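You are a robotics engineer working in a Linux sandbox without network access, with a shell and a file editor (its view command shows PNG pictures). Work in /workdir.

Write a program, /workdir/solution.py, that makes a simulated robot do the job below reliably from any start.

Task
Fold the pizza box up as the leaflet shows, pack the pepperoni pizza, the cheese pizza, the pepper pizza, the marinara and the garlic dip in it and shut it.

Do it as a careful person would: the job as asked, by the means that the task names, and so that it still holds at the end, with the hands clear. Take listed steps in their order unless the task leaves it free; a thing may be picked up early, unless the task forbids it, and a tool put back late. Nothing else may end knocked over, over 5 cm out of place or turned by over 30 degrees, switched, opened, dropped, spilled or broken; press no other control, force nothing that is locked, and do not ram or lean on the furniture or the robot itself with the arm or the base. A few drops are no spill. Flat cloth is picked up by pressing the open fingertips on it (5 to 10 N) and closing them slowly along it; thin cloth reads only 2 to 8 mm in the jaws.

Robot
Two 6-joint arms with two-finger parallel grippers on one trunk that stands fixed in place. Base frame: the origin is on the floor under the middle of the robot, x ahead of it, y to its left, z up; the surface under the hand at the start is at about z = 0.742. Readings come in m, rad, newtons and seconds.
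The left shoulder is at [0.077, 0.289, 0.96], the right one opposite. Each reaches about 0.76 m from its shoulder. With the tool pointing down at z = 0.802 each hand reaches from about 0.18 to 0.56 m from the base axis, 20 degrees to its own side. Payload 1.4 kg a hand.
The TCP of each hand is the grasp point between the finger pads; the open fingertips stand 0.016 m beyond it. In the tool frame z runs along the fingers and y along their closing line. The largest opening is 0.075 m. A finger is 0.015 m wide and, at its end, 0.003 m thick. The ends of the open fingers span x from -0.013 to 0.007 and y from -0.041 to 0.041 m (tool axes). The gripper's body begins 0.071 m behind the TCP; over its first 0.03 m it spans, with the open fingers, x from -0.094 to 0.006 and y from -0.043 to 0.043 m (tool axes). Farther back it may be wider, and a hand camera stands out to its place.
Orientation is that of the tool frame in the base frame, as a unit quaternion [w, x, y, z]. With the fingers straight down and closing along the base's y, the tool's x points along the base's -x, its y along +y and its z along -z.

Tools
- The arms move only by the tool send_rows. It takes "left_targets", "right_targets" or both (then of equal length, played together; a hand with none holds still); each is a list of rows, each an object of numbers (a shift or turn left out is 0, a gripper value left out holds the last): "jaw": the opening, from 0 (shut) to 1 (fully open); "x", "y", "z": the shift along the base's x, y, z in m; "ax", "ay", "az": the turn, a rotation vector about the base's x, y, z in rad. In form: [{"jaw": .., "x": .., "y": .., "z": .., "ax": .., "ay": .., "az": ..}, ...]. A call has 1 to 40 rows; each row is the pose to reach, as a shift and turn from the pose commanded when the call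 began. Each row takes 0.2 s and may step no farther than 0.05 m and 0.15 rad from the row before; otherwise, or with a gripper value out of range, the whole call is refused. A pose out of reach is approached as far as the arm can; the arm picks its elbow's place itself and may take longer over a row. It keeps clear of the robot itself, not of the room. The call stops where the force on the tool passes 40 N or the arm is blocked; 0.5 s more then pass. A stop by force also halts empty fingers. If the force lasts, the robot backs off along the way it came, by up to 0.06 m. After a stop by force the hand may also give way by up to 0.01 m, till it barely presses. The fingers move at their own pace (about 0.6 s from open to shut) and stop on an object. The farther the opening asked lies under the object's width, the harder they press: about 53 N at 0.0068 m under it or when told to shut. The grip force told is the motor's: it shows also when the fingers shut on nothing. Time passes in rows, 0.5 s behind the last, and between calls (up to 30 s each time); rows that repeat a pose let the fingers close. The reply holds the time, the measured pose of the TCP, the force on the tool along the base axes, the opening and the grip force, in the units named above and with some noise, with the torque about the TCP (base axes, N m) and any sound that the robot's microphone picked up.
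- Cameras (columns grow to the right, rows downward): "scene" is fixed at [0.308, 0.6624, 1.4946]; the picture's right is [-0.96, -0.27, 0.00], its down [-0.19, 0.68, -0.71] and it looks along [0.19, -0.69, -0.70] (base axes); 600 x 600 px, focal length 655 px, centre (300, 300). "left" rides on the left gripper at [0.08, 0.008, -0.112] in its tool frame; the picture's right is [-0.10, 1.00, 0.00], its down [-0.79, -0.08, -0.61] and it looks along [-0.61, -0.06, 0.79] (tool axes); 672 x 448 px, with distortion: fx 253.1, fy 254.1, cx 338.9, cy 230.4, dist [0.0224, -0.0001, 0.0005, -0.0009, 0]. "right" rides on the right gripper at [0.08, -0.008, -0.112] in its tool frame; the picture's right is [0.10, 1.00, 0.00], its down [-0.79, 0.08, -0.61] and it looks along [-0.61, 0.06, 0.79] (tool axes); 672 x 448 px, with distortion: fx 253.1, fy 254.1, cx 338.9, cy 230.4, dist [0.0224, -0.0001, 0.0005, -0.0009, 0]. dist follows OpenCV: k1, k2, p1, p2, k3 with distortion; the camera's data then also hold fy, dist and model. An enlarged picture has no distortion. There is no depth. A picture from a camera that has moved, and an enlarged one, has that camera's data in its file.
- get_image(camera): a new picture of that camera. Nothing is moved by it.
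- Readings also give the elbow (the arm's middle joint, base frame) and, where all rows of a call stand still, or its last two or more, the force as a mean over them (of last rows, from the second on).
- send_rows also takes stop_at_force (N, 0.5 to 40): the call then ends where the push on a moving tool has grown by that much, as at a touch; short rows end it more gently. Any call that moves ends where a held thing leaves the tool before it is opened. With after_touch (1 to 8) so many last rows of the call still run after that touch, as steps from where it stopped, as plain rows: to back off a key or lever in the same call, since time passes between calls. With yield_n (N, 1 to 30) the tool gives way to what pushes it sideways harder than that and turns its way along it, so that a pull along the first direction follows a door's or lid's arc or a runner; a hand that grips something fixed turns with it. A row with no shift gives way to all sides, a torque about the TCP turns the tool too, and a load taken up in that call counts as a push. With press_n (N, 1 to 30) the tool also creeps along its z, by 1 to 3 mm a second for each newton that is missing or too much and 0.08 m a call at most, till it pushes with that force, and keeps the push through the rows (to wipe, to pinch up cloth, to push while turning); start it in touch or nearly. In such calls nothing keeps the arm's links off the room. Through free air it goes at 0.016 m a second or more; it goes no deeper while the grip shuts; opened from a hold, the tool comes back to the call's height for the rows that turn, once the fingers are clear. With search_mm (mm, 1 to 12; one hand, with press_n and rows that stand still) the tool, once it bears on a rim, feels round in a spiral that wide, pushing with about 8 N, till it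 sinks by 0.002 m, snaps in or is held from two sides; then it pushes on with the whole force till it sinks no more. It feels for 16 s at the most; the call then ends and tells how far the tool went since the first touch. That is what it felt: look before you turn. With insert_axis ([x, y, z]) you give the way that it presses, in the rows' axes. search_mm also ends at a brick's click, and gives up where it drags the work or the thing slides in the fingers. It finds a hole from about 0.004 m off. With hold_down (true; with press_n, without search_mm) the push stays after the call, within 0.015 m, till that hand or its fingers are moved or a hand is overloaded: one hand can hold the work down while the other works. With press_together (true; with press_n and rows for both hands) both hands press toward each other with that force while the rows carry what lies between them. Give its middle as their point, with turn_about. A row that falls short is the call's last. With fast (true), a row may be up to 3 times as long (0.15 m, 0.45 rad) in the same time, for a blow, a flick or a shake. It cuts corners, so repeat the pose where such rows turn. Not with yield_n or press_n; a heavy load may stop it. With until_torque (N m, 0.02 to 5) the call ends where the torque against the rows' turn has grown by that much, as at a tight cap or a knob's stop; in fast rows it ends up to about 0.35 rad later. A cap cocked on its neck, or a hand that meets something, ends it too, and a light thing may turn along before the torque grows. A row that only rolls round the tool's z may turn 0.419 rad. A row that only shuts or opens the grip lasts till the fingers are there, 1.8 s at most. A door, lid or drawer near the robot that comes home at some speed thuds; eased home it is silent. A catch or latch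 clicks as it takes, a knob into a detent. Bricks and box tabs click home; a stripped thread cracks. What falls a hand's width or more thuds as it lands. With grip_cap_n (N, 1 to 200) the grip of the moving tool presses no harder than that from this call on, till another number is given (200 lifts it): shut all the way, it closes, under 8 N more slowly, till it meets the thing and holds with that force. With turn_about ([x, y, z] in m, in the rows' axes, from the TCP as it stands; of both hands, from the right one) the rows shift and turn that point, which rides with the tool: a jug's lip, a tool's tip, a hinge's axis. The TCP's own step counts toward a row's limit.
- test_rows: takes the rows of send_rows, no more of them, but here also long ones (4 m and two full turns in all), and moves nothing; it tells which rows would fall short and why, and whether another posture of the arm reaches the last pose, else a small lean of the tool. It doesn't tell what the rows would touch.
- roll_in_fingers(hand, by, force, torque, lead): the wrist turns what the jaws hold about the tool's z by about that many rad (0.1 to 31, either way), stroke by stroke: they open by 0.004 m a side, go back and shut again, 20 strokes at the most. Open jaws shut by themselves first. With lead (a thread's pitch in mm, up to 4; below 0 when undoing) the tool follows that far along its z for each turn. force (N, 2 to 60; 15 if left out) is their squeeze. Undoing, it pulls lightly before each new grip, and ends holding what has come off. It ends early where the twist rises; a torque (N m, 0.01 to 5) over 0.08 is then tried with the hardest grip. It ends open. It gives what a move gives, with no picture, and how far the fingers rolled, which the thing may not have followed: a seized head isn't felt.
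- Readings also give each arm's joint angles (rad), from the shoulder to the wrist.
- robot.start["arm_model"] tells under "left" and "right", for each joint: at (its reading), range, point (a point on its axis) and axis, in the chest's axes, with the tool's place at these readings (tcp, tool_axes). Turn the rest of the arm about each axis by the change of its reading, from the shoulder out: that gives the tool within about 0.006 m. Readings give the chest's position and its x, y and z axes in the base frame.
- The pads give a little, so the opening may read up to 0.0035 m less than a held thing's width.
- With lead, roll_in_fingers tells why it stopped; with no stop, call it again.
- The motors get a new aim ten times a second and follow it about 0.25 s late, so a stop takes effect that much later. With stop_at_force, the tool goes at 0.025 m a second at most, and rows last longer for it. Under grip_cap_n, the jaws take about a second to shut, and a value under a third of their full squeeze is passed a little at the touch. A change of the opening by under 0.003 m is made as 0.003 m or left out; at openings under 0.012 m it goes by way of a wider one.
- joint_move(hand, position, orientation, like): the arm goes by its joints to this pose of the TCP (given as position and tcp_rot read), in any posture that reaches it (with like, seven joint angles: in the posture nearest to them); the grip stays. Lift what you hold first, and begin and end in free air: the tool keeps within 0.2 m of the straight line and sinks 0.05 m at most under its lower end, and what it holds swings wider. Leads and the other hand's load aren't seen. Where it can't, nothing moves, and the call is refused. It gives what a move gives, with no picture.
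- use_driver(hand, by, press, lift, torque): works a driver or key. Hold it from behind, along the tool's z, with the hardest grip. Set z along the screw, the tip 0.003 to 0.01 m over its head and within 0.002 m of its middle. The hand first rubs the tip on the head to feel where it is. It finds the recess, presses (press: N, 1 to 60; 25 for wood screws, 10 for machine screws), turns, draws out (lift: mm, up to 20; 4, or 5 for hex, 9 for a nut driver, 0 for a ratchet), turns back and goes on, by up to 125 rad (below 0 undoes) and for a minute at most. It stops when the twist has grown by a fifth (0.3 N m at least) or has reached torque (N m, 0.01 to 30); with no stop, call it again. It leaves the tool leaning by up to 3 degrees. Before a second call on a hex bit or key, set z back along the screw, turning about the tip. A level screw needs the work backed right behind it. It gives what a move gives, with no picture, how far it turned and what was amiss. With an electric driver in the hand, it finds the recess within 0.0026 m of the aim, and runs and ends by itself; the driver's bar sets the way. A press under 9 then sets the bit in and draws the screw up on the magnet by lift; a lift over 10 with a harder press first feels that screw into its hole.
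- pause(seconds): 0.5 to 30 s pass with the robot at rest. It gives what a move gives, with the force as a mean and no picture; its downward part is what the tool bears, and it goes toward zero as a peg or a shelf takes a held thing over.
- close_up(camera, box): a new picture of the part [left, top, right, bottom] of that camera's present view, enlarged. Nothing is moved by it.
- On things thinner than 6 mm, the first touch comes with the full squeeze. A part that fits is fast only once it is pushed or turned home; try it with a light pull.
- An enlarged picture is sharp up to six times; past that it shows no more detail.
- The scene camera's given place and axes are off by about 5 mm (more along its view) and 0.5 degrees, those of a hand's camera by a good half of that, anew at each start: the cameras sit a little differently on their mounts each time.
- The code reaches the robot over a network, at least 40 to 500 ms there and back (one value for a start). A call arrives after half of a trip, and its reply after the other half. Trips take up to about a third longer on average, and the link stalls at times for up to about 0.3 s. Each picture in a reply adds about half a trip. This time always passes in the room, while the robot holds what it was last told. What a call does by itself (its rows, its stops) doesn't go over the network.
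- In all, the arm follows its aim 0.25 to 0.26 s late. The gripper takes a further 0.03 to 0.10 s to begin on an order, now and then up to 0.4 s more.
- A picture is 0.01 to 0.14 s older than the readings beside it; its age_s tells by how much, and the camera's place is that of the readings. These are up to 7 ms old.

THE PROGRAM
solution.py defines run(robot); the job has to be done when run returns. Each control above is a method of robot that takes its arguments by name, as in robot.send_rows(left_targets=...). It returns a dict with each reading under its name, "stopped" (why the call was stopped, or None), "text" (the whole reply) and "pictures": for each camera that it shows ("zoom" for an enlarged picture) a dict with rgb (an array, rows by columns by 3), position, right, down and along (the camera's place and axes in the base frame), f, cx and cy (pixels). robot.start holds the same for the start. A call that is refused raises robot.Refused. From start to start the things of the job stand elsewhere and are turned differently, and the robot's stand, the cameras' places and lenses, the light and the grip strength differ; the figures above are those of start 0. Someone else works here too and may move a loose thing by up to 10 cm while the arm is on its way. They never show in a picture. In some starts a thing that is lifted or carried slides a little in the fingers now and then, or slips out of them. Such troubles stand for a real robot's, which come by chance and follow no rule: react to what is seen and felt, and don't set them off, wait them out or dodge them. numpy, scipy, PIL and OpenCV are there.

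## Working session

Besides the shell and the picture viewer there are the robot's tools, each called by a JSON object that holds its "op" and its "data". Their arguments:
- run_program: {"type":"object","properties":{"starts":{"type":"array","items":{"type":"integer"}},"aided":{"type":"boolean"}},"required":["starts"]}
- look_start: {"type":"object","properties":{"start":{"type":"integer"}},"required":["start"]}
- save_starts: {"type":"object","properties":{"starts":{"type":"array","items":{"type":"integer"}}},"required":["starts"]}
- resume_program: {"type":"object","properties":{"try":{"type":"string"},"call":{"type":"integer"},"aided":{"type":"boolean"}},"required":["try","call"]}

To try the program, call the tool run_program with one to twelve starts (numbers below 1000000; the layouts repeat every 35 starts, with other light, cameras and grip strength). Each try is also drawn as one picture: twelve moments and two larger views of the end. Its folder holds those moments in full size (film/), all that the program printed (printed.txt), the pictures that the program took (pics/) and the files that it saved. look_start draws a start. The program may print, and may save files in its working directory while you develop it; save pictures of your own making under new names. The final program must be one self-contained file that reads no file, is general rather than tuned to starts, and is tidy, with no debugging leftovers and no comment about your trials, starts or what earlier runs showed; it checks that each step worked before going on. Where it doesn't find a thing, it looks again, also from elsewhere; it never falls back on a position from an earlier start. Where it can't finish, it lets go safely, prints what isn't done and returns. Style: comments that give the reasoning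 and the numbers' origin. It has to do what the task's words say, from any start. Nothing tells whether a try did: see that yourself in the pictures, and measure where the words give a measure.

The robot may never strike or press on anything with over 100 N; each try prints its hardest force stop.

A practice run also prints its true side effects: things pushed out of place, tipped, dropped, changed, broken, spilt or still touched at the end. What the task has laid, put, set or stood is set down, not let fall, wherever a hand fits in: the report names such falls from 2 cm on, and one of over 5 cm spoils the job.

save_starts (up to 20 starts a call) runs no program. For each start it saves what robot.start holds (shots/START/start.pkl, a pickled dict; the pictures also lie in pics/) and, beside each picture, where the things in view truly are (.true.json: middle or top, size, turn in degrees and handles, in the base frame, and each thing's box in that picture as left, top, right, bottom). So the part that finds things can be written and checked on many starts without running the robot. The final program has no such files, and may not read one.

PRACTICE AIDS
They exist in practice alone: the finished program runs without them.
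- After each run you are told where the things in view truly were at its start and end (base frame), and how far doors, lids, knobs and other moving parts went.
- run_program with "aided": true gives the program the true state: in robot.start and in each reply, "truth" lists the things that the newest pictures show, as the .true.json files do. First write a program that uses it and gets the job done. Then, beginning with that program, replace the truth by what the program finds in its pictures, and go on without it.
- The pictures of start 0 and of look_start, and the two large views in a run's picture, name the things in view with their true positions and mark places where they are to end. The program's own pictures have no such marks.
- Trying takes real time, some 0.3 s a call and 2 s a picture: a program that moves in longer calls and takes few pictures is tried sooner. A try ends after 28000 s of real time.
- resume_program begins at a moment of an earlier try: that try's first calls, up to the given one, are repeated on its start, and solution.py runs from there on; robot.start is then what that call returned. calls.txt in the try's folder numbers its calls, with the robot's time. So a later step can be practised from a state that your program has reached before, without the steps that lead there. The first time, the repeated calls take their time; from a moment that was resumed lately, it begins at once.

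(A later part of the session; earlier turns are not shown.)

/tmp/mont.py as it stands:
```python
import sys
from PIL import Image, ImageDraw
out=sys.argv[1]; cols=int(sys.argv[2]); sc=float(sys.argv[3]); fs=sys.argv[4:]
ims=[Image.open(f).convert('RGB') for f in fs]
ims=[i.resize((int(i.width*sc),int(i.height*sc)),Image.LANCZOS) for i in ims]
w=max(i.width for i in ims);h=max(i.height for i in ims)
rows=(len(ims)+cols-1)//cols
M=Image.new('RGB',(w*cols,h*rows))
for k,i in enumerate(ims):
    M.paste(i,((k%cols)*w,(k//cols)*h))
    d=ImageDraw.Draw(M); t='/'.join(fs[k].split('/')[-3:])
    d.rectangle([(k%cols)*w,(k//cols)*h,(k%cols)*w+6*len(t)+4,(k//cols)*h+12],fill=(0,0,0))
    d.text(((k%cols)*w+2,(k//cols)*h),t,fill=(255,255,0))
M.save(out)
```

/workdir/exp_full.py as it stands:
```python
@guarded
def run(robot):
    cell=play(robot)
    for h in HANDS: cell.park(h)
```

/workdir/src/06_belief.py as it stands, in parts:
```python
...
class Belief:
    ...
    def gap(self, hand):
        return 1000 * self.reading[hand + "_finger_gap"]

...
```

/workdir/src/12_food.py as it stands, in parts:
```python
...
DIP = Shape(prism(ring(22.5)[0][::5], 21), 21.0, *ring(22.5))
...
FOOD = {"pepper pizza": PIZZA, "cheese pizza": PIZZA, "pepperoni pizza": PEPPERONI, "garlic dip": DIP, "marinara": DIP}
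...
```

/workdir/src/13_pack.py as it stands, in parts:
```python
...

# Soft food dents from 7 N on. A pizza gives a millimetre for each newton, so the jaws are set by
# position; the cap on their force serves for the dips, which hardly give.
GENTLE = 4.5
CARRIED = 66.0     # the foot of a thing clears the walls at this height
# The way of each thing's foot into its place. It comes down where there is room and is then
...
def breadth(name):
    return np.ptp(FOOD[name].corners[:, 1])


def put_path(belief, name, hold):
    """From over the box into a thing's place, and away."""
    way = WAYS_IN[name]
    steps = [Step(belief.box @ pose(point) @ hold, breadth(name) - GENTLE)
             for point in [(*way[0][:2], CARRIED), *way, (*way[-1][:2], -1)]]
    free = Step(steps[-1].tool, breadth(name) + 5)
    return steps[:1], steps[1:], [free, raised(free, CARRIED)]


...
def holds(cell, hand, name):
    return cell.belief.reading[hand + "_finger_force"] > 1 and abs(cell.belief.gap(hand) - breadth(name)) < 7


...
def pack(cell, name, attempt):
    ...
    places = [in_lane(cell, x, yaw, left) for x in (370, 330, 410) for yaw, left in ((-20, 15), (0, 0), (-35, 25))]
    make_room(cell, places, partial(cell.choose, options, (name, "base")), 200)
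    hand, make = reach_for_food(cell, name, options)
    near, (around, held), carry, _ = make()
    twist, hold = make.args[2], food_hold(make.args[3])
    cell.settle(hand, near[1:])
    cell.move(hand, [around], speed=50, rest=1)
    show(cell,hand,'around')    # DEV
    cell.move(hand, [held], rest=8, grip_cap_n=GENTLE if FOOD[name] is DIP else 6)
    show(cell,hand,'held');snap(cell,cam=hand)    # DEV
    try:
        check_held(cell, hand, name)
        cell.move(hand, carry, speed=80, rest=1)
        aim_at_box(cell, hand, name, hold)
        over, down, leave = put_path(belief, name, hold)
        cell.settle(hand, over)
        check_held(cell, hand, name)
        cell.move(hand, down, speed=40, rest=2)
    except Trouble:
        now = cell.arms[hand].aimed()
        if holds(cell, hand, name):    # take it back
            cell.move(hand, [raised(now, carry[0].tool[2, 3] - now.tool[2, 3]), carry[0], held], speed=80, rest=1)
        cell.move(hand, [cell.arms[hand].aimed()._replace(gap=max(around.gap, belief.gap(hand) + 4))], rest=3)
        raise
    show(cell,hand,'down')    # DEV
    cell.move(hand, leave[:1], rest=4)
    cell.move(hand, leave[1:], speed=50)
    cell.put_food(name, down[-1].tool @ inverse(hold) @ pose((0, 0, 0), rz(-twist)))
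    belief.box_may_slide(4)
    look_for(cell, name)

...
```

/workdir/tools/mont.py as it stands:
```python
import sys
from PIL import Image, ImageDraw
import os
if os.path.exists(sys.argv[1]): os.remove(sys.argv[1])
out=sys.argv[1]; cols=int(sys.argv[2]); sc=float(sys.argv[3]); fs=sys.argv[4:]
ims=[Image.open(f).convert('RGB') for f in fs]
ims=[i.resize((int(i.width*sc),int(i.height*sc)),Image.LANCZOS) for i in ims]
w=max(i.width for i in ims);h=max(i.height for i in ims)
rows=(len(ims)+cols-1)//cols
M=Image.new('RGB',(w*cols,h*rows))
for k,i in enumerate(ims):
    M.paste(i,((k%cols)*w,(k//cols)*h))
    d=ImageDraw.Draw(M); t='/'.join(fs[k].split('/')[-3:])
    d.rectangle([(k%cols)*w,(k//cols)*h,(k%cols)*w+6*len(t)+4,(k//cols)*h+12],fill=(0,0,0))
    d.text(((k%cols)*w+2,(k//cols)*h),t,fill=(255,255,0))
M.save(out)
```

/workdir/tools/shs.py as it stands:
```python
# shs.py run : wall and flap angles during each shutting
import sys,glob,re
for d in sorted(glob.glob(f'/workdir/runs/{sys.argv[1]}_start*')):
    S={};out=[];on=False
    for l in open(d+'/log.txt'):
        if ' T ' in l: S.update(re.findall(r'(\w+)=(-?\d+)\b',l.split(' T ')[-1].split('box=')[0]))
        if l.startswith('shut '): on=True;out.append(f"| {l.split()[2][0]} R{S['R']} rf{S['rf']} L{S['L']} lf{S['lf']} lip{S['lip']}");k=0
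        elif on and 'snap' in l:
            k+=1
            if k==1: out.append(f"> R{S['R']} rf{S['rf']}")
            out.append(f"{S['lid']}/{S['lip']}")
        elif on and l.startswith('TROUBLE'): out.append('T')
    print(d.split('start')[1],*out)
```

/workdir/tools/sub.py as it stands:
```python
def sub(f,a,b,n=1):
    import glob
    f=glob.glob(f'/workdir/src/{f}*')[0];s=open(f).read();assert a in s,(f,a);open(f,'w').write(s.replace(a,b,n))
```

```bash
cd /workdir
cp exp_full.py exp.py; cat tools/sub.py; python3 - <<'E'
exec(open('tools/sub.py').read())
sub('13','''# Soft food dents from 7 N on. A pizza gives a millimetre for each newton, so the jaws are set by
# position; the cap on their force serves for the dips, which hardly give.
GENTLE = 4.5
''','''# Soft food dents from 7 N on. The jaws close slowly only when told to shut all the way under a
# cap, and they go in steps of 3 mm, which pass the cap by up to 3.5 N on a pizza.
PIZZA_GRIP, DIP_GRIP = 2.5, 4.0
''')
sub('13','''@ hold, breadth(name) - GENTLE)
             for''','''@ hold, breadth(name) - 4, squeeze=True)
             for''')
sub('13','''@ hold, breadth(name) - GENTLE)
    around''','''@ hold, breadth(name) - 4, squeeze=True)
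    around''')
sub('13','''    return cell.belief.reading[hand + "_finger_force"] > 1 and abs(cell.belief.gap(hand) - breadth(name)) < 7''','''    return -12 < cell.belief.gap(hand) - breadth(name) < 5''')
sub('13','rest=8, grip_cap_n=GENTLE if FOOD[name] is DIP else 6)','rest=10, grip_cap_n=DIP_GRIP if FOOD[name] is DIP else PIZZA_GRIP)')
sub('13','._replace(gap=max(around.gap, belief.gap(hand) + 4))], rest=3)','._replace(gap=max(around.gap, belief.gap(hand) + 4), squeeze=False)], rest=3)')
E
grep -n "GENTLE\|grip_cap_n" src/*.py | cut -c1-170; W=150 tools/lg 083_start51 16 17 | head -60
```

```text
def sub(f,a,b,n=1):
    import glob
    f=glob.glob(f'/workdir/src/{f}*')[0];s=open(f).read();assert a in s,(f,a);open(f,'w').write(s.replace(a,b,n))
src/09_fold.py:40:    cell.move(hand, held[:1], rest=4, grip_cap_n=50)
src/09_fold.py:141:    cell.move(hand, catch, rest=2, grip_cap_n=19)
src/09_fold.py:181:    cell.move(hand, upright[:1], rest=2, grip_cap_n=25)
src/09_fold.py:185:    cell.move(hand, over, speed=90, grip_cap_n=grip_force)
src/10_front.py:138:    cell.work(hand, roll, stride=10, most=18, grip_cap_n=45)
src/11_lid.py:128:    cell.work(hand, steps, stride, most=3, grip_cap_n=20)
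src/13_pack.py:139:    cell.move(hand, [held], rest=10, grip_cap_n=DIP_GRIP if FOOD[name] is DIP else PIZZA_GRIP)
chose left 2.2 slide_path (left (35 50 -30 0 23 0) (325 -105 734)) None
 look 744_left q=0.85/0.85back,lid E top=82(87) inner=97(92) 
#748 work [0. 0. 0.] l tip [-15.8 77.2 30.3] err [3.3 1.2 0.6] rot [0.4 -0.6 0.2] F [0.8 -0.8 0.5] gap 2.1/52.0 T back=38 L=89 box=(324 -105 736 y0 t0
 look 751_left q=0.92 E top=82(87) 
shut 17.59 left ['(1 49 38 1 65)', '(-1 0 33)', '(1 12 15 44)']
 look 754_right q=0.90 E top=82(87) inner=97(92) 
#765 work [0.2 0.3 2.3] l tip [183.2 40. 97.1] err [-1.7 -0.5 -1. ] rot [-0.9 0.5 -0.3] F [1.4 -0.7 0.4] gap 73.6/0.1 T R=92 rbe=88
#769 work [-0.1 0.3 1.8] l tip [92.5 52.2 159.5] err [-0.9 0.1 -0.6] rot [-0.5 0.2 -0.1] F [2.1 -1.8 0.1] gap 73.6/0.4 T lid=4 rbe=89
#775 work [-1.5 0.5 2.3] l tip [0.2 60.3 157. ] err [2.3 2.3 -2.3] rot [0. -0.8 0.4] F [2.2 1.2 -1. ] gap 73.8/0.8 T lid=18 box=(322 -103 736 y2 t0)
#779 work [-2. 0.1 0.7] l tip [-38.4 55.5 136.2] err [5. -2.5 4.4] rot [-1.4 -1.4 0.2] F [3.5 0.8 1.9] gap 73.8/0.7 T lid=40
 snap 780 
#787 work [-2.7 1.1 -2.5] l tip [-41.4 47.7 123.5] err [19.1 -10.3 12.5] rot [-3.1 -5.4 0.3] F [2.4 1.9 9.1] gap 74.1/1.2 T lid=41 rf=87 box=(315 -108
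 snap 788 
#789 waited l tip [-41.6 47.6 123.4] err [18.9 -10.4 12.4] rot [-3. -5.3 0.3] F [2.7 0.7 7.3] gap 73.8/1.3 T rf=80 box=(314 -108 736 y4 t0)
 snap 790 
#791 waited l tip [-45.6 47. 121.3] err [14.8 -11. 10.3] rot [-3. -4.5 -0.3] F [1.9 -0.7 6.8] gap 74.3/2.7 T lip=60 box=(309 -109 736 y6 t0)
 snap 792 
#793 waited l tip [-46.1 46.9 121.2] err [14.4 -11.1 10.2] rot [-3.1 -4.5 -0.3] F [2. 0.2 6.6] gap 74.3/2.6 T box=(308 -109 736 y6 t0)
 TEXT stopped in row 6 (left hand): the held thing left the tool; the commanded pose is now the measured one
 look 800_left q=0.83 E top=82(87) lip=54(61) rf=86(80) T lbe=90 lid=20 lip=61 box=(303 -103 736 y5 t0)
TROUBLE shut the lid the lid is stuck
 look 802_left q=0.87 E top=82(87) lip=55(61) rf=85(80) 
JOB shut the lid #0 -> 69
shut 17.43 left ['(1 49 47 22 55)', '(-1 0 33)', '(1 12 15 44)']
 look 805_right q=0.73/0.74back,lid,rf E top=82(87) inner=97(92) back=57(46) rf=85?(80) T back=46 rbe=90
#812 work [-0. 0.3 0.9] l tip [116.5 50.1 133.9] err [-4.3 0.4 -2.3] rot [0.4 1.2 0.1] F [0.4 0.2 -1.5] gap 73.6/0.1 T lid=21 box=(303 -102 736 y5 t0)
#815 work [-0.2 0.6 0.7] l tip [46.4 58.3 157.4] err [1.9 0.3 -0.5] rot [0.1 -0. 0.3] F [2.4 -0.3 -1. ] gap 73.8/0.2 T lid=25
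#817 work [-0.4 0.6 0.7] l tip [-1.6 58. 158.5] err [0.4 0. -0.8] rot [0.4 -0. 0.4] F [1.7 -0.2 -0.3] gap 73.8/0.4 T lid=29
#821 work [-1.9 0.7 -0.1] l tip [-34.9 55.1 135.6] err [8.4 -2.9 3.8] rot [-0.8 -1.7 1.2] F [2.9 0.2 1.7] gap 73.8/1.3 T lid=40 box=(303 -102 736 y6 t
 snap 822 
#829 work [-2.3 0.1 -3.2] l tip [-47. 47.5 123.4] err [13.5 -10.5 12.4] rot [-2.9 -3.7 0.4] F [1.4 1.7 6.1] gap 74.1/1.4 T lid=41 lip=62 box=(287 -109
 snap 830 
#831 waited l tip [-47.9 47.3 123.1] err [12.6 -10.7 12.1] rot [-2.9 -3.7 0.3] F [1.7 1.7 6.5] gap 74.1/2.1 T box=(286 -109 736 y12 t0)
 snap 832 
#833 waited l tip [-48.1 47.1 123.1] err [12.4 -10.9 12.1] rot [-2.9 -3.7 0.3] F [2.3 0.6 6.7] gap 74.3/2.3 T box=(286 -110 736 y12 t0)
 snap 834 
#835 waited l tip [-48.2 47.2 123. ] err [12.3 -10.8 12. ] rot [-2.9 -3.7 0.3] F [1.8 -0.1 6.5] gap 74.3/2.4 
 TEXT stopped in row 3 (left hand): the held thing left the tool; the commanded pose is now the measured one
 look 842_left q=0.89 E top=82(87) lid=25(21) T lid=21 lip=63 box=(281 -104 736 y11 t0)
TROUBLE shut the lid the lid is stuck
 look 844_left q=0.92 E top=82(87) 
JOB shut the lid #1 -> 68
chose right 2.5 slide_path (right (35 50 0 180 23 0) (350 -106 734)) None
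 look 847_right q=0.88 E top=82(87) inner=97(92) T back=47
#851 work [0. 0. 0.] r tip [7.7 -100.9 25.9] err [-0.8 -2.4 -0.6] rot [-0.5 0.4 0.5] F [-1.6 0.3 -0.7] gap 2.1/52.3 T back=46 R=90 box=(343 -106 736 y
 look 854_right q=0.93 E top=82(87) inner=97(92) 
shut 8.46 left ['(1 49 45 22 65)', '(-1 0 33)', '(1 12 15 22)']
 look 856_right q=0.88 E top=82(87) inner=97(92) 
#863 work [-0.2 0.5 0.9] l tip [126. 47.1 135.1] err [-2. -1.7 1.8] rot [-0.3 0.9 -0.1] F [2. 0. 0.2] gap 74.1/0.0 T R=91
#867 work [-0.3 0.4 0.7] l tip [45.1 58.7 157. ] err [0.7 0.7 -0.9] rot [-0.1 0.3 -0. ] F [0.6 -0.3 -0.1] gap 74.1/0.5 T lid=25
#869 work [-0.4 0.4 0.6] l tip [-1. 57.8 159.5] err [1. -0.2 0.2] rot [0. 0.2 0.2] F [2. 0.2 -0.2] gap 74.1/0.1 T lid=29
#874 work [-1.8 0.2 -1. ] l tip [-36.3 56.1 135.5] err [7.1 -1.9 3.7] rot [-0.7 -1.6 0.5] F [3.1 0.4 2. ] gap 74.1/1.2 T lid=41
 snap 875 
#882 work [-2.2 -0.3 -3.3] l tip [-41.4 49. 124.9] err [19.1 -9. 13.9] rot [-2.3 -5.1 0.4] F [1.2 2.6 7.3] gap 74.3/1.0 T box=(335 -110 736 y4 t0)
 snap 883 
#884 waited l tip [-41.5 48.9 124.9] err [19. -9.1 13.9] rot [-2.3 -5.1 0.4] F [0.6 2. 6.2] gap 74.3/1.9 T box=(334 -110 736 y4 t0)
 snap 885 
#886 waited l tip [-41.6 48.8 124.8] err [18.9 -9.2 13.8] rot [-2.4 -5. 0.4] F [2. 2.1 6. ] gap 74.3/0.9 
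 snap 887 
#888 waited l tip [-41.9 48.9 125. ] err [18.5 -9.1 14. ] rot [-2.5 -5. 0.3] F [1.8 2.1 5.4] gap 74.3/0.9 T top=86
```

```bash
cd /workdir && sed -n '/^def side_hold_path/,$p' src/11_lid.py; grep -n "^def \|^[A-Z_]* =" src/11_lid.py
```

```text
def side_hold_path(belief, side, ahead, lean):
    """The slanted edges of the shut fingers lie across the top of a side wall, and draw it outward to let the lid's flap in."""
    point = apply(belief.box, (-51, side * HALF_Y, WALL))
    rotation = belief.box[:3, :3] @ rz(side * (ahead - 90)) @ ry(-lean) @ rz(180) @ DOWN
    step = Step(pose(point, rotation) @ pose((16, 0, -4)), 0)
    return [raised(step, 50), raised(step, 5)], [bearing_on(step, point, belief.box[:3, :3] @ (0, 1.2 * side, -15))]


def backstop_path(belief, side, lean, heading, aside):
    """Shut fingers stand on the table and back the lid's crease, about in line with the finger that tucks the lip in."""
    rotation = rx(side * lean) @ rz(side * heading)
    points = (SHUT_FINGERS - TIP) @ (rotation @ DOWN).T
    lowest = points[:, 2].min()
    x, y, _ = min(points[points[:, 2] < lowest + WALL + CARD], key=lambda point: point[0] - point[2] / 20)
    step = fingers_at(belief.box, (HALF_X + 5 - x, side * (58 - aside) - y, -CARD / 2 - lowest), rotation, folds={"back": 93, "lid": 52})
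    away = step._replace(tool=pose(12 * belief.box[:3, 0]) @ step.tool)
    return [raised(away, 75), raised(away, 10), raised(step, 5)], [bearing_on(step, apply(step.tool, TIP), (0, 0, -20))]


def astride_step(belief, side, lean, back, lid, radius, gap=OPEN - 1, roll=0.0, spare=0.0, force=0.0, tuck=0.0):
    """Open jaws that reach in from one side, with the rear finger on the lid's outer face so far from its crease.

    While the lid leans back, the hand is twisted along with it. A roll lowers the front finger.
    """
    folds = {"back": back, "lid": lid}
    panel, twist = belief.panel("lid", folds), max(90 - back - lid, 0)
    rotation = belief.box[:3, :3] @ ry(-roll) @ rz(-side * 90) @ ry(-lean - (53 - lean) * twist / 50) @ rz(side * twist) @ DOWN
    tool = pose(apply(panel, (HALF_X + WALL + radius, side * 58, 0)), rotation) @ pose(-TIP - (0, side * gap / 2, 0))
    x, y, z = apply(inverse(panel) @ tool, (FINGER_POINTS + (0, gap / 2, 0)) * (1, side, 1)).T
    depth = z[(side * y < HALF_Y) & (x < HALF_X + WALL + LID + 2)].max() + CARD / 2 + spare
    depth += twist / 8    # the corner of a leaning lid meets the pad first
    return Step(pose(-depth * panel[:3, 2]) @ tool, gap, np.r_[force * panel[:3, 2] + tuck * belief.box[:3, 0], 0, 0, 0], folds=folds)


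def shut_path(belief, side, lean, back, lid, lip):
    """The rear fingertip swings the lid over. The front one passes round the lip's edge, and then tucks the lip in."""
    step = partial(astride_step, belief, side, lean)

    def on_lip(lid, lip, slack=0.0, **more):
        """The fingertips, 60 mm apart, close a triangle with the lid and 22 mm of the lip."""
        drop = math.degrees(math.asin(22 * sin(lip) / 60))
        return step(87, lid, LID + 22 * cos(lip) - 60 * cos(drop), 60 + slack, lid - 93 + drop, **more)

    behind, at_rest = step(back, lid, 100, spare=10), step(max(back, 47), max(lid, 20), 105, spare=12)
    swing = [step(*angles, radius, force=1) for *angles, radius in ((back, lid, 100), (70, lid + 5, 112), (88, 25, 118), (88, 50, 118))
             if sum(angles) >= back + lid]
    # The lip has to pass the inner wall while the lid is still 20 degrees open. It is let go
    # before the hand rolls back, or it would cling to the pad and lift the lid again.
    tuck = [on_lip(66, lip, force=1), on_lip(68, 108, spare=2, force=1, tuck=3), on_lip(81, 108, spare=2, force=1, tuck=3)]
    press = [on_lip(81, 108, 9, force=1.5), step(87, 84, 82, roll=-2, force=2), step(87, 95, 90, roll=-9, force=2.5)]
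    # A lid that sticks is let back to where it rests. Drawn off any sooner, the jaws would drag the box along.
    retreat = [step(88, 38, 118), step(70, max(lid, 28), 112), at_rest, drawn_back(at_rest, 65)]
    return [drawn_back(behind, 65), behind], swing, [step(87, 66, 118, roll=-5, force=1)], tuck, press, retreat


def plan_shutting(cell, limit=Cell.TOO_TIGHT):
    """The cost, the hand that pushes, and what makes its path and the other hand's two."""
    belief, plans = cell.belief, [(np.inf, None, None, None, None)]
    angles = belief["back"], belief["lid"], np.clip(belief["lip"], 50, 67)
    for hand, side in zip(HANDS, (1, -1)):
        def beside(steps, touching, options):
            planner = Planner(cell, OTHER[hand], touching, [belief.joints_for(hand, step.tool) for step in steps])
            return planner.best(options, limit=limit)

        options = [(abs(lean - 49) / 5, partial(shut_path, belief, side, lean, *angles)) for lean in (39, 44, 49)]
        cost, _, push, _ = cell.choose(options, ("lid", "lip", hand + " flap"), [hand], limit=limit)
        if push:
            _, swing, lower, tuck, press, _ = push()
            more, hold = beside(swing, [OTHER[hand]], [(ahead / 15 + (40 - lean) / 4, partial(side_hold_path, belief, -side, ahead, lean))
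                                                       for ahead, lean in itertools.product((0, 15, 30), (33, 40))])
            most, stop = beside(lower + tuck + press, (),
                                [(lean / 15 + (aside / 12) ** 2, partial(backstop_path, belief, side, lean, heading, aside))
                                 for lean, heading, aside in itertools.product((5, 12, 20, 30), range(-90, 91, 15), (22, 33, 44))])
            plans.append((cost + more + most, hand, push, hold, stop))
    return min(plans, key=lambda plan: plan[0])


def push_lid(cell, hand, steps, stride):
    """Too gently to dent food that a flap might come down on. Card that rubs on card is given time."""
    cell.work(hand, steps, stride, most=3, grip_cap_n=20)
    for _ in range(3):
        snap(cell,cam=hand)    # DEV
        if cell.arms[hand].lag() @ unit(steps[-1].push[:3]) < 12:
            return
        cell.wait(SETTING)
        show(cell,hand,'waited')    # DEV
    raise Trouble("the lid is stuck")


def swing_over(cell, hand, push, hold, stop):
    """Swing the lid till its side flaps are in, and bring the holding hand round behind the box."""
    belief, other, place = cell.belief, OTHER[hand], cell.belief["box"][:2]
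    (over, on), (near, swing, lower, _, _, retreat) = hold(), push()
    cell.move(other, over + on, speed=50, rest=2)
    cell.go(hand, near[0])
    cell.settle(hand, near[:1])
    cell.move(hand, near, speed=60)
    try:
        push_lid(cell, hand, swing, 30)
        cell.move(other, [over[1], drawn_back(over[1], 80)], speed=50)
        push_lid(cell, hand, lower, 15)
        for name, angle in lower[-1].folds.items():
            belief.assume(name, angle, 2)
        belief.box_may_slide(4)
        belief.see_box(cell.picture(hand), 0.6)
        cell.arrive(other, stop()[0][0], place, True)
        if np.linalg.norm(belief["box"][:2] - place) > 18:
            cell.park(other)
            raise Trouble("the box has slid away")
    except Trouble:
        cell.move(hand, retreat, speed=40)
        raise


def tuck_in(cell, hand, push, stop):
    mark(cell,'swung')    # DEV
    other = OTHER[hand]
    (behind, down), (_, _, _, tuck, press, _) = stop(), push()
    cell.settle(other, behind[:1])
    cell.move(other, behind + down, speed=50, rest=2)
    show(cell,other,'stop')    # DEV
    try:
        push_lid(cell, hand, tuck, 10)
        push_lid(cell, hand, press, 10)
        for _ in range(4):    # the flaps slide home slowly
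            cell.wait(SETTING)
            show(cell,hand,'pressed')    # DEV
            if cell.arms[hand].lag()[2] > -4:
                break
        cell.wait(SETTING)
    finally:
        cell.move(other, behind[::-1], speed=50)
        above = raised(press[-1]._replace(tool=cell.belief.tool(hand)), 12)
        cell.move(hand, [above], speed=10)
        snap(cell,cam=hand)    # DEV
        cell.move(hand, [drawn_back(above, 90)], speed=60)


def press_path(belief, rotation):
    step = fingers_at(belief.box, (-40, 0, WALL), rotation, push=(0, 0, -4))
    return [raised(step, 110), raised(step, 55)], [raised(step, 0), step]


def press_lid(cell):
    """For a lid that has its flaps in but stands ajar."""
    options = [(abs(lean) / 10, partial(press_path, cell.belief, ry(-lean))) for lean in (0, -10, 15, 30)]
    hand, make = cell.reach_for(options, ("lid", "lip"))
    near, down = make()
    cell.move(hand, near + down, speed=30)
    cell.wait(2 * SETTING)
    cell.move(hand, (near + down)[::-1], speed=15)
    return hand


def see_lid(cell, hand):
    """From above, the open tray has the outline of a shut box. It is told by the food that shows."""
    belief = cell.belief

    def assume(angles, spread):
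        for name, angle in zip(("back", "lid", "lip"), angles):
            belief.assume(name, angle, spread)

    sprung_open, shut = (52, 38, 62), (87, 92, 86)
    assume(sprung_open, 15)
    belief.box_may_slide(6)
    cell.lost = True
    cell.park(OTHER[hand])
    view = cell.view_of(hand, apply(belief.box, (-30, 0, WALL)), 290, 0)
    keep(cell,view)    # DEV
    if len(find_food(belief, view, cell.food, belief["box"], 130)) < 2:    # one might be the print on the lid
        assume(shut, 3)
        if belief.see_box(view, 0.6) or find_box(belief, view):
            cell.lost = False
            return
        assume(sprung_open, 15)
    cell.inspect(hand)


def shut_lid(cell, attempt):
    belief = cell.belief
    if belief["back"] + belief["lid"] > 163 and belief["lip"] > 78:
        see_lid(cell, press_lid(cell))
        return
    places = [in_lane(cell, x, yaw) for x in (350, 325, 375) for yaw in (20, 10, 0, 30, -20)]
    make_room(cell, places, partial(plan_shutting, cell), 60)
    cost, hand, push, hold, stop = plan_shutting(cell)
    note('shut',cost,hand,[brief(m.args[1:]) for m in (push,hold,stop) if m])    # DEV
    if cost > cell.TOO_TIGHT:
        raise Trouble("the arms have no room to shut the lid")
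    cell.park(hand)
    if not cell.arrive(OTHER[hand], hold()[0][0], belief["box"][:2], True):
        raise Trouble("the box has moved")
    try:
        swing_over(cell, hand, push, hold, stop)
        tuck_in(cell, hand, push, stop)
    except Trouble:
        cell.let_go()
        raise
    finally:
        see_lid(cell, hand)
7:def lid_step(belief, side, rotation, radius, back, lid, force=0.0, spare=0.0):
18:def side_options(belief, path):
24:def raise_path(belief, side, rotation):
34:def raise_lid(cell):
49:def side_hold_path(belief, side, ahead, lean):
57:def backstop_path(belief, side, lean, heading, aside):
68:def astride_step(belief, side, lean, back, lid, radius, gap=OPEN - 1, roll=0.0, spare=0.0, force=0.0, tuck=0.0):
83:def shut_path(belief, side, lean, back, lid, lip):
104:def plan_shutting(cell, limit=Cell.TOO_TIGHT):
126:def push_lid(cell, hand, steps, stride):
138:def swing_over(cell, hand, push, hold, stop):
163:def tuck_in(cell, hand, push, stop):
187:def press_path(belief, rotation):
192:def press_lid(cell):
203:def see_lid(cell, hand):
227:def shut_lid(cell, attempt):
```

```bash
cd /workdir && python3 tools/shs.py 083 | cut -c1-220; grep -n "^def fold_lid_flap\|^def fold_flap\|^def " src/09_fold.py | tr '\n' ' '; python3 tools/mont.py /tmp/m.png 2 1.0 runs/083_start51/snap_780.jpg runs/083_start51/snap_790.jpg runs/083_start51/fit_754_right.jpg runs/083_start51/fit_802_left.jpg
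```

```text
35 | l R89 rf90 L89 lf90 lip63 > R89 rf90 44/63 59/63 79/102 92/87 93/87
36 | l R89 rf90 L89 lf91 lip63 > R89 rf90 44/63 58/63 78/103 83/88 93/87
39 | l R89 rf90 L90 lf88 lip63 > R90 rf90 44/63 60/63 81/99 84/85 84/85
42 | l R89 rf88 L89 lf88 lip62 > R89 rf88 44/62 61/62 80/103 81/87 93/86
44 | l R89 rf88 L89 lf92 lip64 > R90 rf88 44/64 59/64 80/99 83/86 94/86
47 | l R89 rf90 L89 lf91 lip64 > R90 rf90 44/64 59/64 81/96 80/86 80/86
48 | l R89 rf88 L89 lf90 lip63 > R89 rf88 44/63 60/63 81/95 86/87 86/86
50 | l R90 rf90 L89 lf88 lip64 > R90 rf90 44/64 60/64 80/101 84/85 84/85
51 | l R90 rf88 L89 lf92 lip63 > R92 rf88 40/63 41/63 41/63 41/60 T | l R92 rf80 L89 lf92 lip61 > R92 rf80 40/61 41/62 41/62 41/62 T | l R90 rf80 L89 lf92 lip63 > R91 rf80 41/63 41/63 41/63 41/63 T | l R91 rf80 L89 lf92 
52 | l R89 rf90 L90 lf92 lip60 > R89 rf90 43/60 59/60 74/99 84/50 76/53 | l R89 rf90 L90 lf92 lip55 > R90 rf90 58/55 60/55 69/55 82/96 87/91 87/91
53 | l R89 rf90 L89 lf90 lip65 > R89 rf90 45/65 59/65 80/97 82/86 82/86
54 | l R89 rf89 L89 lf90 lip65 > R89 rf89 43/65 59/65 81/96 84/87 84/86
9:def pinch_step(belief, name, grip, folds, skew=0.0, spare=0.0): 23:def spaced(first, last, spacing=15): 27:def carry_path(belief, wall, grip, stages): 35:def take_wall(cell, options): 45:def slide_path(belief, wall, grip, goal): 49:def slide_options(belief, goal): 56:def slide_box(cell, goal): 66:def in_lane(cell, x, yaw=None, left=0): 72:def make_room(cell, places, rate, leeway=40): 90:def approach(cell, distance, leeway, *task, **more): 108:def prise_path(belief, name, tilt, along, lean, flip, dip): 132:def prise(cell, name, places, distance, dip): 155:def fold_path(belief, name, grip, farthest, others, weight_at=None): 176:def fold(cell, name, hand, make, grip_force): 195:def fold_flap(cell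, name, farthest, attempt): 218:def fold_ear(cell, name, farthest, attempt): 231:def tipped(box, crease, angle): 237:def tip_path(belief, wall, grip, crease, farthest): 244:def tip_box(cell, crease, farthest, distance, hold): 
```

View /tmp/m.png

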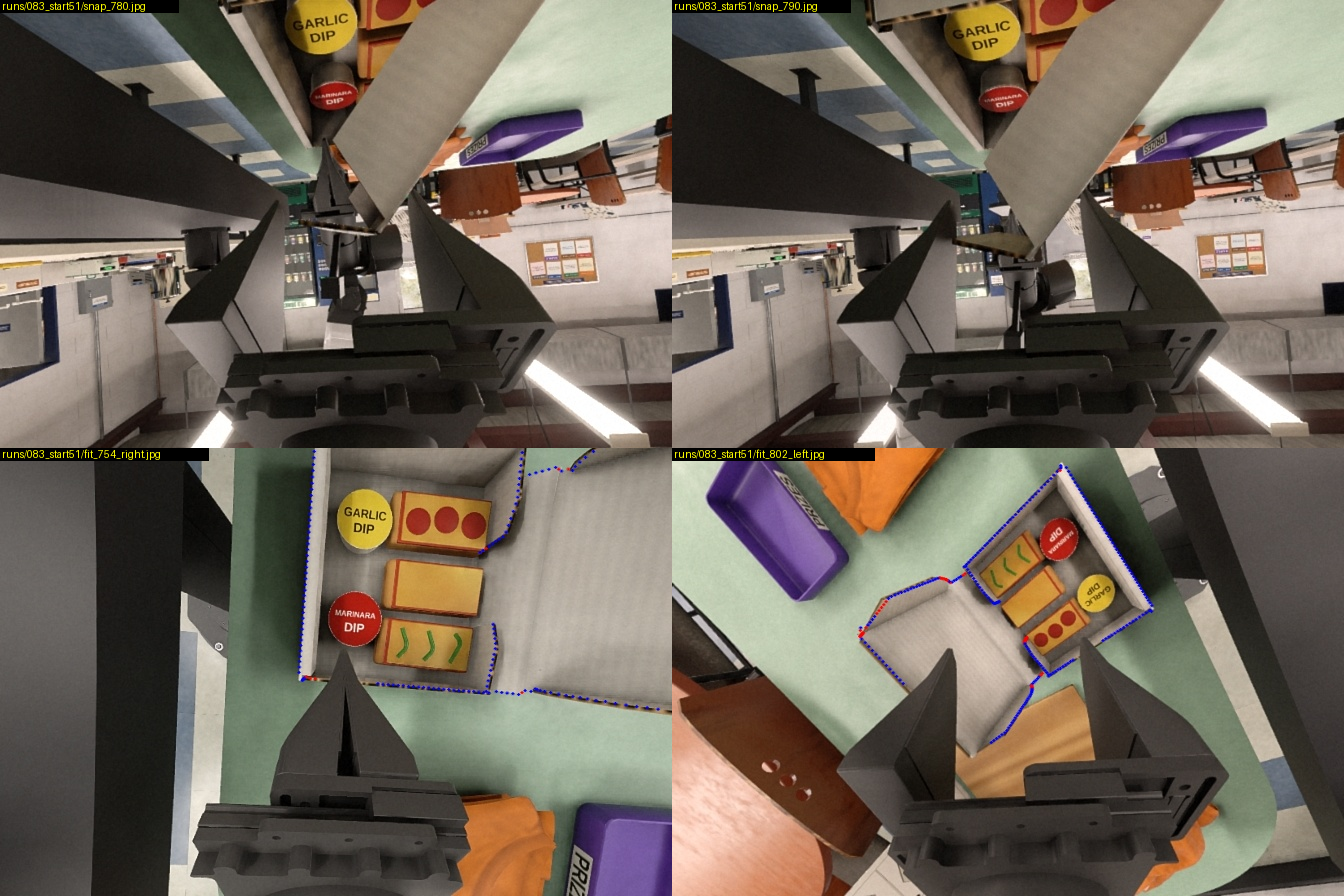

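```bash
cd /workdir && sed -n 1,34p src/09_fold.py; sed -n 56,107p src/09_fold.py; sed -n 155,230p src/09_fold.py; sed -n '/^def lift_lid/,$p' src/14_main.py
```

```text
# ---------------------------------------------------------------------------------------------
# Moving the box about by a side wall. The wrists bend little, so each part of the job needs the
# box at its own distance.
# ---------------------------------------------------------------------------------------------

Grip = namedtuple("Grip", "along radius slant flip depth skew")


def pinch_step(belief, name, grip, folds, skew=0.0, spare=0.0):
    """The hand on a panel, with the creases at these angles.

    The fingers cross the panel's edge at (along, radius) of its crease's frame and reach that
    depth over it, slanted in its plane from square to the crease. With a skew the panel stands
    across the jaws: its edge on the outer pad, and the inner fingertip on its face.
    """
    frame = (belief.panel(name, folds) @ crease_frame(name, grip.along)
             @ pose((0, grip.radius, -CARD / 2), rx(skew - 90) @ ry(grip.slant)))
    gap = grip.depth * cos(grip.slant) * np.tan(np.radians(skew)) + CARD / cos(skew)
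    return fingers_at(frame, (0, -gap / 2, -grip.depth), rz(grip.flip), min(gap + spare, OPEN),
                      squeeze=not spare, folds=folds)


def spaced(first, last, spacing=15):
    return np.linspace(first, last, 2 + int(abs(last - first) / spacing))


def carry_path(belief, wall, grip, stages):
    """Hold the box by a wall and take it through these poses and crease angles."""
    around = pinch_step(belief, wall, grip, {}, spare=20)
    held = [pinch_step(belief, wall, grip, stage) for stage in [{}, *stages]]
    free = pinch_step(belief, wall, grip, stages[-1], spare=20)
    return [drawn_back(around, grip.depth + 20), around], held, [free, drawn_back(free, grip.depth + 20)]


def slide_box(cell, goal):
    hand, held, leave = take_wall(cell, slide_options(cell.belief, goal))
    cell.move(hand, held, speed=80)
    cell.work(hand, held[-1:], most=4)
    cell.move(hand, leave, speed=80)
    cell.belief.put_box(goal)
    cell.belief.box_may_slide(6)
    cell.inspect(hand)


def in_lane(cell, x, yaw=None, left=0):
    """A pose of the box on its first line or to the left of it, with its middle this far ahead of the robot."""
    place = cell.lane @ pose(((x - cell.lane[0, 3]) / cell.lane[0, 0], left, 0))
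    return pose((*place[:2, 3], cell.belief["box"][2]), place[:3, :3] if yaw is None else rz(yaw))


def make_room(cell, places, rate, leeway=40):
    """Slide the box to the place that a task rates best. The first is preferred, and so is staying within its leeway."""
    belief, here = cell.belief, cell.belief.box
    least, best = np.inf, here
    for place in [here, *places]:
        cost = 10 * np.linalg.norm(place[:2, 3] - places[0][:2, 3]) / leeway + 10 * (place is not here)
        if cost < least:
            belief.put_box(place)
            cost += rate(limit=min(least - cost, cell.TOO_TIGHT))[0]
            belief.put_box(here)
        if cost < least and place is not here:
            cost += cell.choose(slide_options(belief, place), HANDS)[0]
        if cost < least:
            least, best = cost, place
    if best is not here:
        slide_box(cell, best)


def approach(cell, distance, leeway, *task, **more):
    """Bring the box to about this distance, or to wherever a task has room, and reach for it."""
    places = [in_lane(cell, distance + share * leeway) for share in (0, -0.5, 0.5, -1, 1, 1.5)]
    make_room(cell, places, partial(cell.choose, *task, **more), leeway)
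    return cell.reach_for(*task, **more)


# ---------------------------------------------------------------------------------------------
# Folding. A crease takes about 0.15 N m. Pushed with a fingertip, that bends the soft arm by
# centimetres; turned in a pinch, by a degree. So flaps are pinched wherever the wrist allows.
# ---------------------------------------------------------------------------------------------

KEPT = 0.6       # the share of a bend that a crease keeps ...
SETTING = 30     # ... when it has been held for so many seconds
FARTHEST = 155   # a crease bends no farther
ENOUGH_TO_PINCH = 25    # a flatter flap gives the jaws too little lever to stand it up


def fold_path(belief, name, grip, farthest, others, weight_at=None):
    """Turn a panel in a pinch while other creases go to their angles, and keep a point of the box pressed down."""
    first, final = belief[name], KEPT * farthest

    def step(angle, share, skew=0.0):
        folds = {other: belief[other] + share * (goal - belief[other]) for other, goal in others.items()}
        step = pinch_step(belief, name, grip, {**folds, name: angle}, skew)
        return step if weight_at is None or skew else bearing_on(step, apply(belief.box, weight_at), (0, 0, -4))

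    around = pinch_step(belief, name, grip, {}, grip.skew, 18 + 10 * sin(grip.slant) ** 2)
    shut = pinch_step(belief, name, grip, {}, grip.skew)
    upright = [step(first + grip.skew - skew, 0, skew) for skew in spaced(grip.skew, 0)[1:]]
    angles = spaced(first + grip.skew, farthest)[1:]
    over = [step(angle, number / len(angles)) for number, angle in enumerate(angles, 1)]
    last = max(final, first + grip.skew)
    back = [step(angle, 1) for angle in spaced(farthest, last)[1:]]
    free = pinch_step(belief, name, grip, {**others, name: final}, last - final, 30)
    return ([drawn_back(around, grip.depth + 20), around], [shut] + upright, over,
            back + [raised(back[-1], 0), free, drawn_back(free, grip.depth + 20)])


def fold(cell, name, hand, make, grip_force):
    """Pinch a flap, bend it beyond its place and hold it while the crease sets."""
    belief = cell.belief
    near, upright, over, leave = make()
    cell.settle(hand, near)
    cell.move(hand, upright[:1], rest=2, grip_cap_n=25)
    cell.move(hand, upright[1:], speed=50, rest=2)
    belief.loosen(name, 15)    # it is sought anew if the pinch has missed
    cell.check_pinch(hand)
    cell.move(hand, over, speed=90, grip_cap_n=grip_force)
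    show(cell,hand,'over')    # DEV
    cell.wait(SETTING)
    cell.move(hand, leave, speed=90)
    belief.box_may_slide(6)
    for crease, angle in leave[-1].folds.items():
        belief.assume(crease, angle, 10 if carries(name, crease) or crease in belief.row_of(name) else 3)
    cell.inspect(hand)


def fold_flap(cell, name, farthest, attempt):
    """Fold a side wall or one of the lid's flaps, which has to lie well within reach for that."""
    belief, width = cell.belief, width_of(name)
    ends = far_edge(name)[:, 0]
    places = np.unique(np.clip((0, -25, 25, -50, 50), ends.min() + 6, ends.max() - 6))
    distance = (400, 80) if name in HANDS else (252, 20)
    for error in np.roll((0, -0.9, 0.9), -attempt):    # the wrist's true tilt is uncertain by a degree
        if belief[name] < ENOUGH_TO_PINCH:
            prise(cell, name, places, distance, (3.3 if name == "lip" else 4.1) + error)
    if belief[name] < ENOUGH_TO_PINCH:
        return
    ears = {ear: -22 for ear in CREASES if PANELS[ear][0] == name}    # they meet the blank and bend back
    options = []
    for along, slant, flip, lean, less, short in itertools.product(
            places, (0, -12, 12, -20, 20, -28, 28), (0, 180), (0, 8, -8, 16), (0, 3, 6), (0, 3, 6)):
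        depth = max(min(width * sin(belief[name]) - 2, 20) - less, 10)
        grip = Grip(along, width, slant, flip, depth, max(0, 90 - lean - belief[name]))
        if grip.skew <= 90 - ENOUGH_TO_PINCH:
            options.append((abs(along) / 30 + abs(slant) / 8 + abs(lean) / 8 + less + 2 * short,
                            partial(fold_path, belief, name, grip, farthest - short, ears)))
    fold(cell, name, *approach(cell, *distance, options, [name]), 40)


def fold_ear(cell, name, farthest, attempt):
    """Turn an ear in by its upper edge; where the wrist can't turn that far, a part of the way."""
    belief, wall = cell.belief, PANELS[name][0]
    up = np.sign(crease_frame(name)[1, 0] * crease_frame(name)[1, 3])    # the way along the crease to the top edge
    options = [(abs(slant) / 8 + less / 3 + (radius - 40) / 4 + skew / 3,
                partial(fold_path, belief, name, Grip(up * 22, radius, up * 90 + slant, flip, depth, skew),
                        min(farthest + 3 * attempt, FARTHEST + 3) - less, {wall: 88}, crease_frame(wall)[:3, 3]))
               for (radius, depth), slant, flip, skew, less
               in itertools.product(((40, 23), (49, 21)), (0, -15, 15), (0, 180), (0, 12, 22), (0, 8, 25, 45, 60, 75, 88))
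               if KEPT * (farthest - less) > belief[name] + 12 or less == 0]
    fold(cell, name, *approach(cell, 400, 60, options, [name], held=ANYWHERE), 45)


def lift_lid(cell, attempt):
    if cell.belief["back"] + cell.belief["lid"] < 22:
        tip_box(cell, "back", 60, 340, SETTING)
    raise_lid(cell)


# A step is done when its measure is good; after a second attempt, fair will do.
Job = namedtuple("Job", "text action measure good fair")


def jobs(cell):
    belief = cell.belief

    def angle(*names):
        return lambda: sum(belief[name] for name in names)

    # The ears must pass under the rolled front wall, and the lid's side flaps inside the walls.
    for side in HANDS:
        yield Job(f"fold the {side} side up", partial(fold_flap, cell, side, FARTHEST), angle(side), 82, 76)
    for ear in ("left front ear", "right front ear"):
        yield Job(f"fold the {ear} in", partial(fold_ear, cell, ear, 138), angle(ear), 70, 62)
    for ear in ("right back ear", "left back ear"):
        yield Job(f"fold the {ear} in", partial(fold_ear, cell, ear, 152), angle(ear), 86, 84)
    yield Job("roll the front wall over and lock it", partial(fold_front, cell), lambda: bool(belief.locked), True, True)
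    for side in HANDS:
        yield Job(f"fold the lid's {side} flap", partial(fold_flap, cell, side + " flap", FARTHEST), angle(side + " flap"), 86, 82)
    # The lip is left springy: its pressure on the inner wall is what keeps the lid shut.
    yield Job("fold the lid's front flap", partial(fold_flap, cell, "lip", 112), angle("lip"), 58, 50)
    yield Job("raise the back wall and the lid", partial(lift_lid, cell), angle("back", "lid"), 37, 33)
    for name in WAYS_IN:
        yield Job(f"pack the {name}", partial(pack, cell, name), partial(room_round, cell, name), -2, -10)
    yield Job("shut the lid", partial(shut_lid, cell), angle("back", "lid"), 175, 171)


def insist(cell, job):
    for attempt in range(5):
        try:
            job.action(attempt)
        except (Trouble, cell.robot.Refused) as trouble:
            print(f"Trouble when trying to {job.text}: {trouble}")
            note('TROUBLE',job.text,trouble)    # DEV
            cell.let_go()
            cell.belief.box_may_slide(12)
            cell.inspect(cell.last_moved)
        note(f'JOB {job.text} #{attempt} -> {job.measure():.0f}')    # DEV
        if job.measure() >= (job.fair if attempt else job.good):
            return
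    raise Trouble("five attempts have failed")


def run(robot):
    cell = Cell(robot)
    left_to_do = list(jobs(cell))
    try:
        survey(cell)
        while left_to_do:
            insist(cell, left_to_do[0])
            del left_to_do[0]
    except (Trouble, robot.Refused) as trouble:
        print(f"Stopped: {trouble}. Not done: {'; '.join(job.text for job in left_to_do)}.")
        cell.let_go()
    for hand in HANDS:
        with contextlib.suppress(Trouble, robot.Refused):
            cell.park(hand)
```

```bash
cd /workdir && for s in 35 36 39 42 44 47 48 50 51 52 53 54; do echo -n "$s: "; W=200 tools/lg 083_start$s 7 9 | grep "fold_path\|^JOB" | sed -e 's/fold_path//; s/JOB fold the//; s/ flap//; s/chose//' | cut -c1-60 | tr '\n' ' '; echo; done; W=190 tools/lg 083_start51 8 9
```

```text
35:  right 6.0  (left (0 42 0 0 20 48) 152 {}) None  lid's left #0 -> 84  right 6.0  (left (0 42 0 0 20 6) 152 {}) None  lid's left #1 -> 88  right 9.7  (right (-25 42 20 180 20 40) 152 {}) None  lid's right #0 -> 89 
36:  right 7.2  (left (0 42 0 0 14 52) 155 {}) None  lid's left #0 -> 89  right 9.7  (right (-25 42 20 180 20 40) 152 {}) None  lid's right #0 -> 89 
39:  right 6.0  (left (0 42 0 0 20 43) 152 {}) None  lid's left #0 -> 87  right 8.3  (right (-25 42 12 180 20 41) 152 {}) None  lid's right #0 -> 89 
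42:  right 6.5  (left (-15 42 0 0 20 41) 152 {}) None  lid's left #0 -> 87  right 15.5  (right (0 42 28 180 20 40) 149 {}) None  lid's right #0 -> 87 
44:  right 8.4  (left (0 42 0 0 14 59) 155 {}) None  lid's left #0 -> 90  right 15.5  (right (0 42 28 180 20 45) 149 {}) None  lid's right #0 -> 87 
47:  right 16.0  (left (-15 42 -28 0 14 57) 152 {}) None  lid's left #0 -> 89  left 15.4  (right (15 42 28 180 17 49) 152 {}) None  lid's right #0 -> 90 
48:  right 8.4  (left (0 42 -12 0 20 44) 152 {}) None  lid's left #0 -> 88  right 15.5  (right (0 42 28 180 20 43) 149 {}) None  lid's right #0 -> 88 
50:  right 6.0  (left (0 42 0 0 20 41) 152 {}) None  lid's left #0 -> 86  right 8.3  (right (-25 42 12 180 20 42) 152 {}) None  lid's right #0 -> 90 
51:  right 8.3  (left (0 42 0 0 14 60) 155 {}) None  lid's left #0 -> 90  right 14.5  (right (0 42 20 180 20 41) 149 {}) None  lid's right #0 -> 88 
52:  right 7.7  (left (-15 42 0 0 14 52) 155 {}) None  lid's left #0 -> 89  right 13.9  (right (15 42 20 180 20 44) 152 {}) None  lid's right #0 -> 90 
53:  right 7.0  (left (0 42 0 0 20 43) 152 {}) None  lid's left #0 -> 83  right 6.0  (left (0 42 0 0 20 7) 152 {}) None  lid's left #1 -> 88  right 9.0  (right (-43 42 12 180 20 43) 152 {}) None  lid's right #0 -> 89 
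54:  right 9.7  (left (25 42 -20 0 20 46) 152 {}) None  lid's left #0 -> 88  right 14.4  (right (15 42 28 180 17 42) 152 {}) None  lid's right #0 -> 89 
chose right 4.7 prise_path (right flap 27 0 0 180 4) None
 look 460_right q=0.96 T lf=92
#465 lifted r tip [198. -94.9 11.2] err [-1.8 -6.6 -4.9] rot [-2.1 0.4 -0.2] F [-1.6 -5.3 25.8] gap 48.1/9.1 T rf=43 box=(244 -105 736 y-4 t0)
 look 468_right q=0.94 E dbox=[4.9 -1. -2.1 0.6] T rf=22
chose right 5.7 prise_path (right flap 27 0 0 180 3) None
#477 lifted r tip [199.6 -79.4 9.4] err [-0.2 8.9 -6.7] rot [1.7 -0.5 -0.6] F [-1. -3.5 26.8] gap 45.8/0.1 T rf=85 box=(244 -107 736 y-4 t0)
 look 480_right q=0.94 T rf=49
 look 482_right q=0.88 E top=82(87) inner=97(92) 
chose right 14.5 fold_path (right flap (0 42 20 180 20 41) 149 {}) None
#493 over r tip [205.6 -64.2 11.6] err [-1. 2.6 -0.4] rot [0.8 -0.4 -0.7] F [-1. -1.5 0.6] gap 2.1/52.4 T rf=148 box=(245 -92 737 y-6 t1)
 look 497_right q=0.90 E top=82(87) T lbe=90 rf=88 box=(242 -104 736 y-4 t0)
JOB fold the lid's right flap #0 -> 88
```

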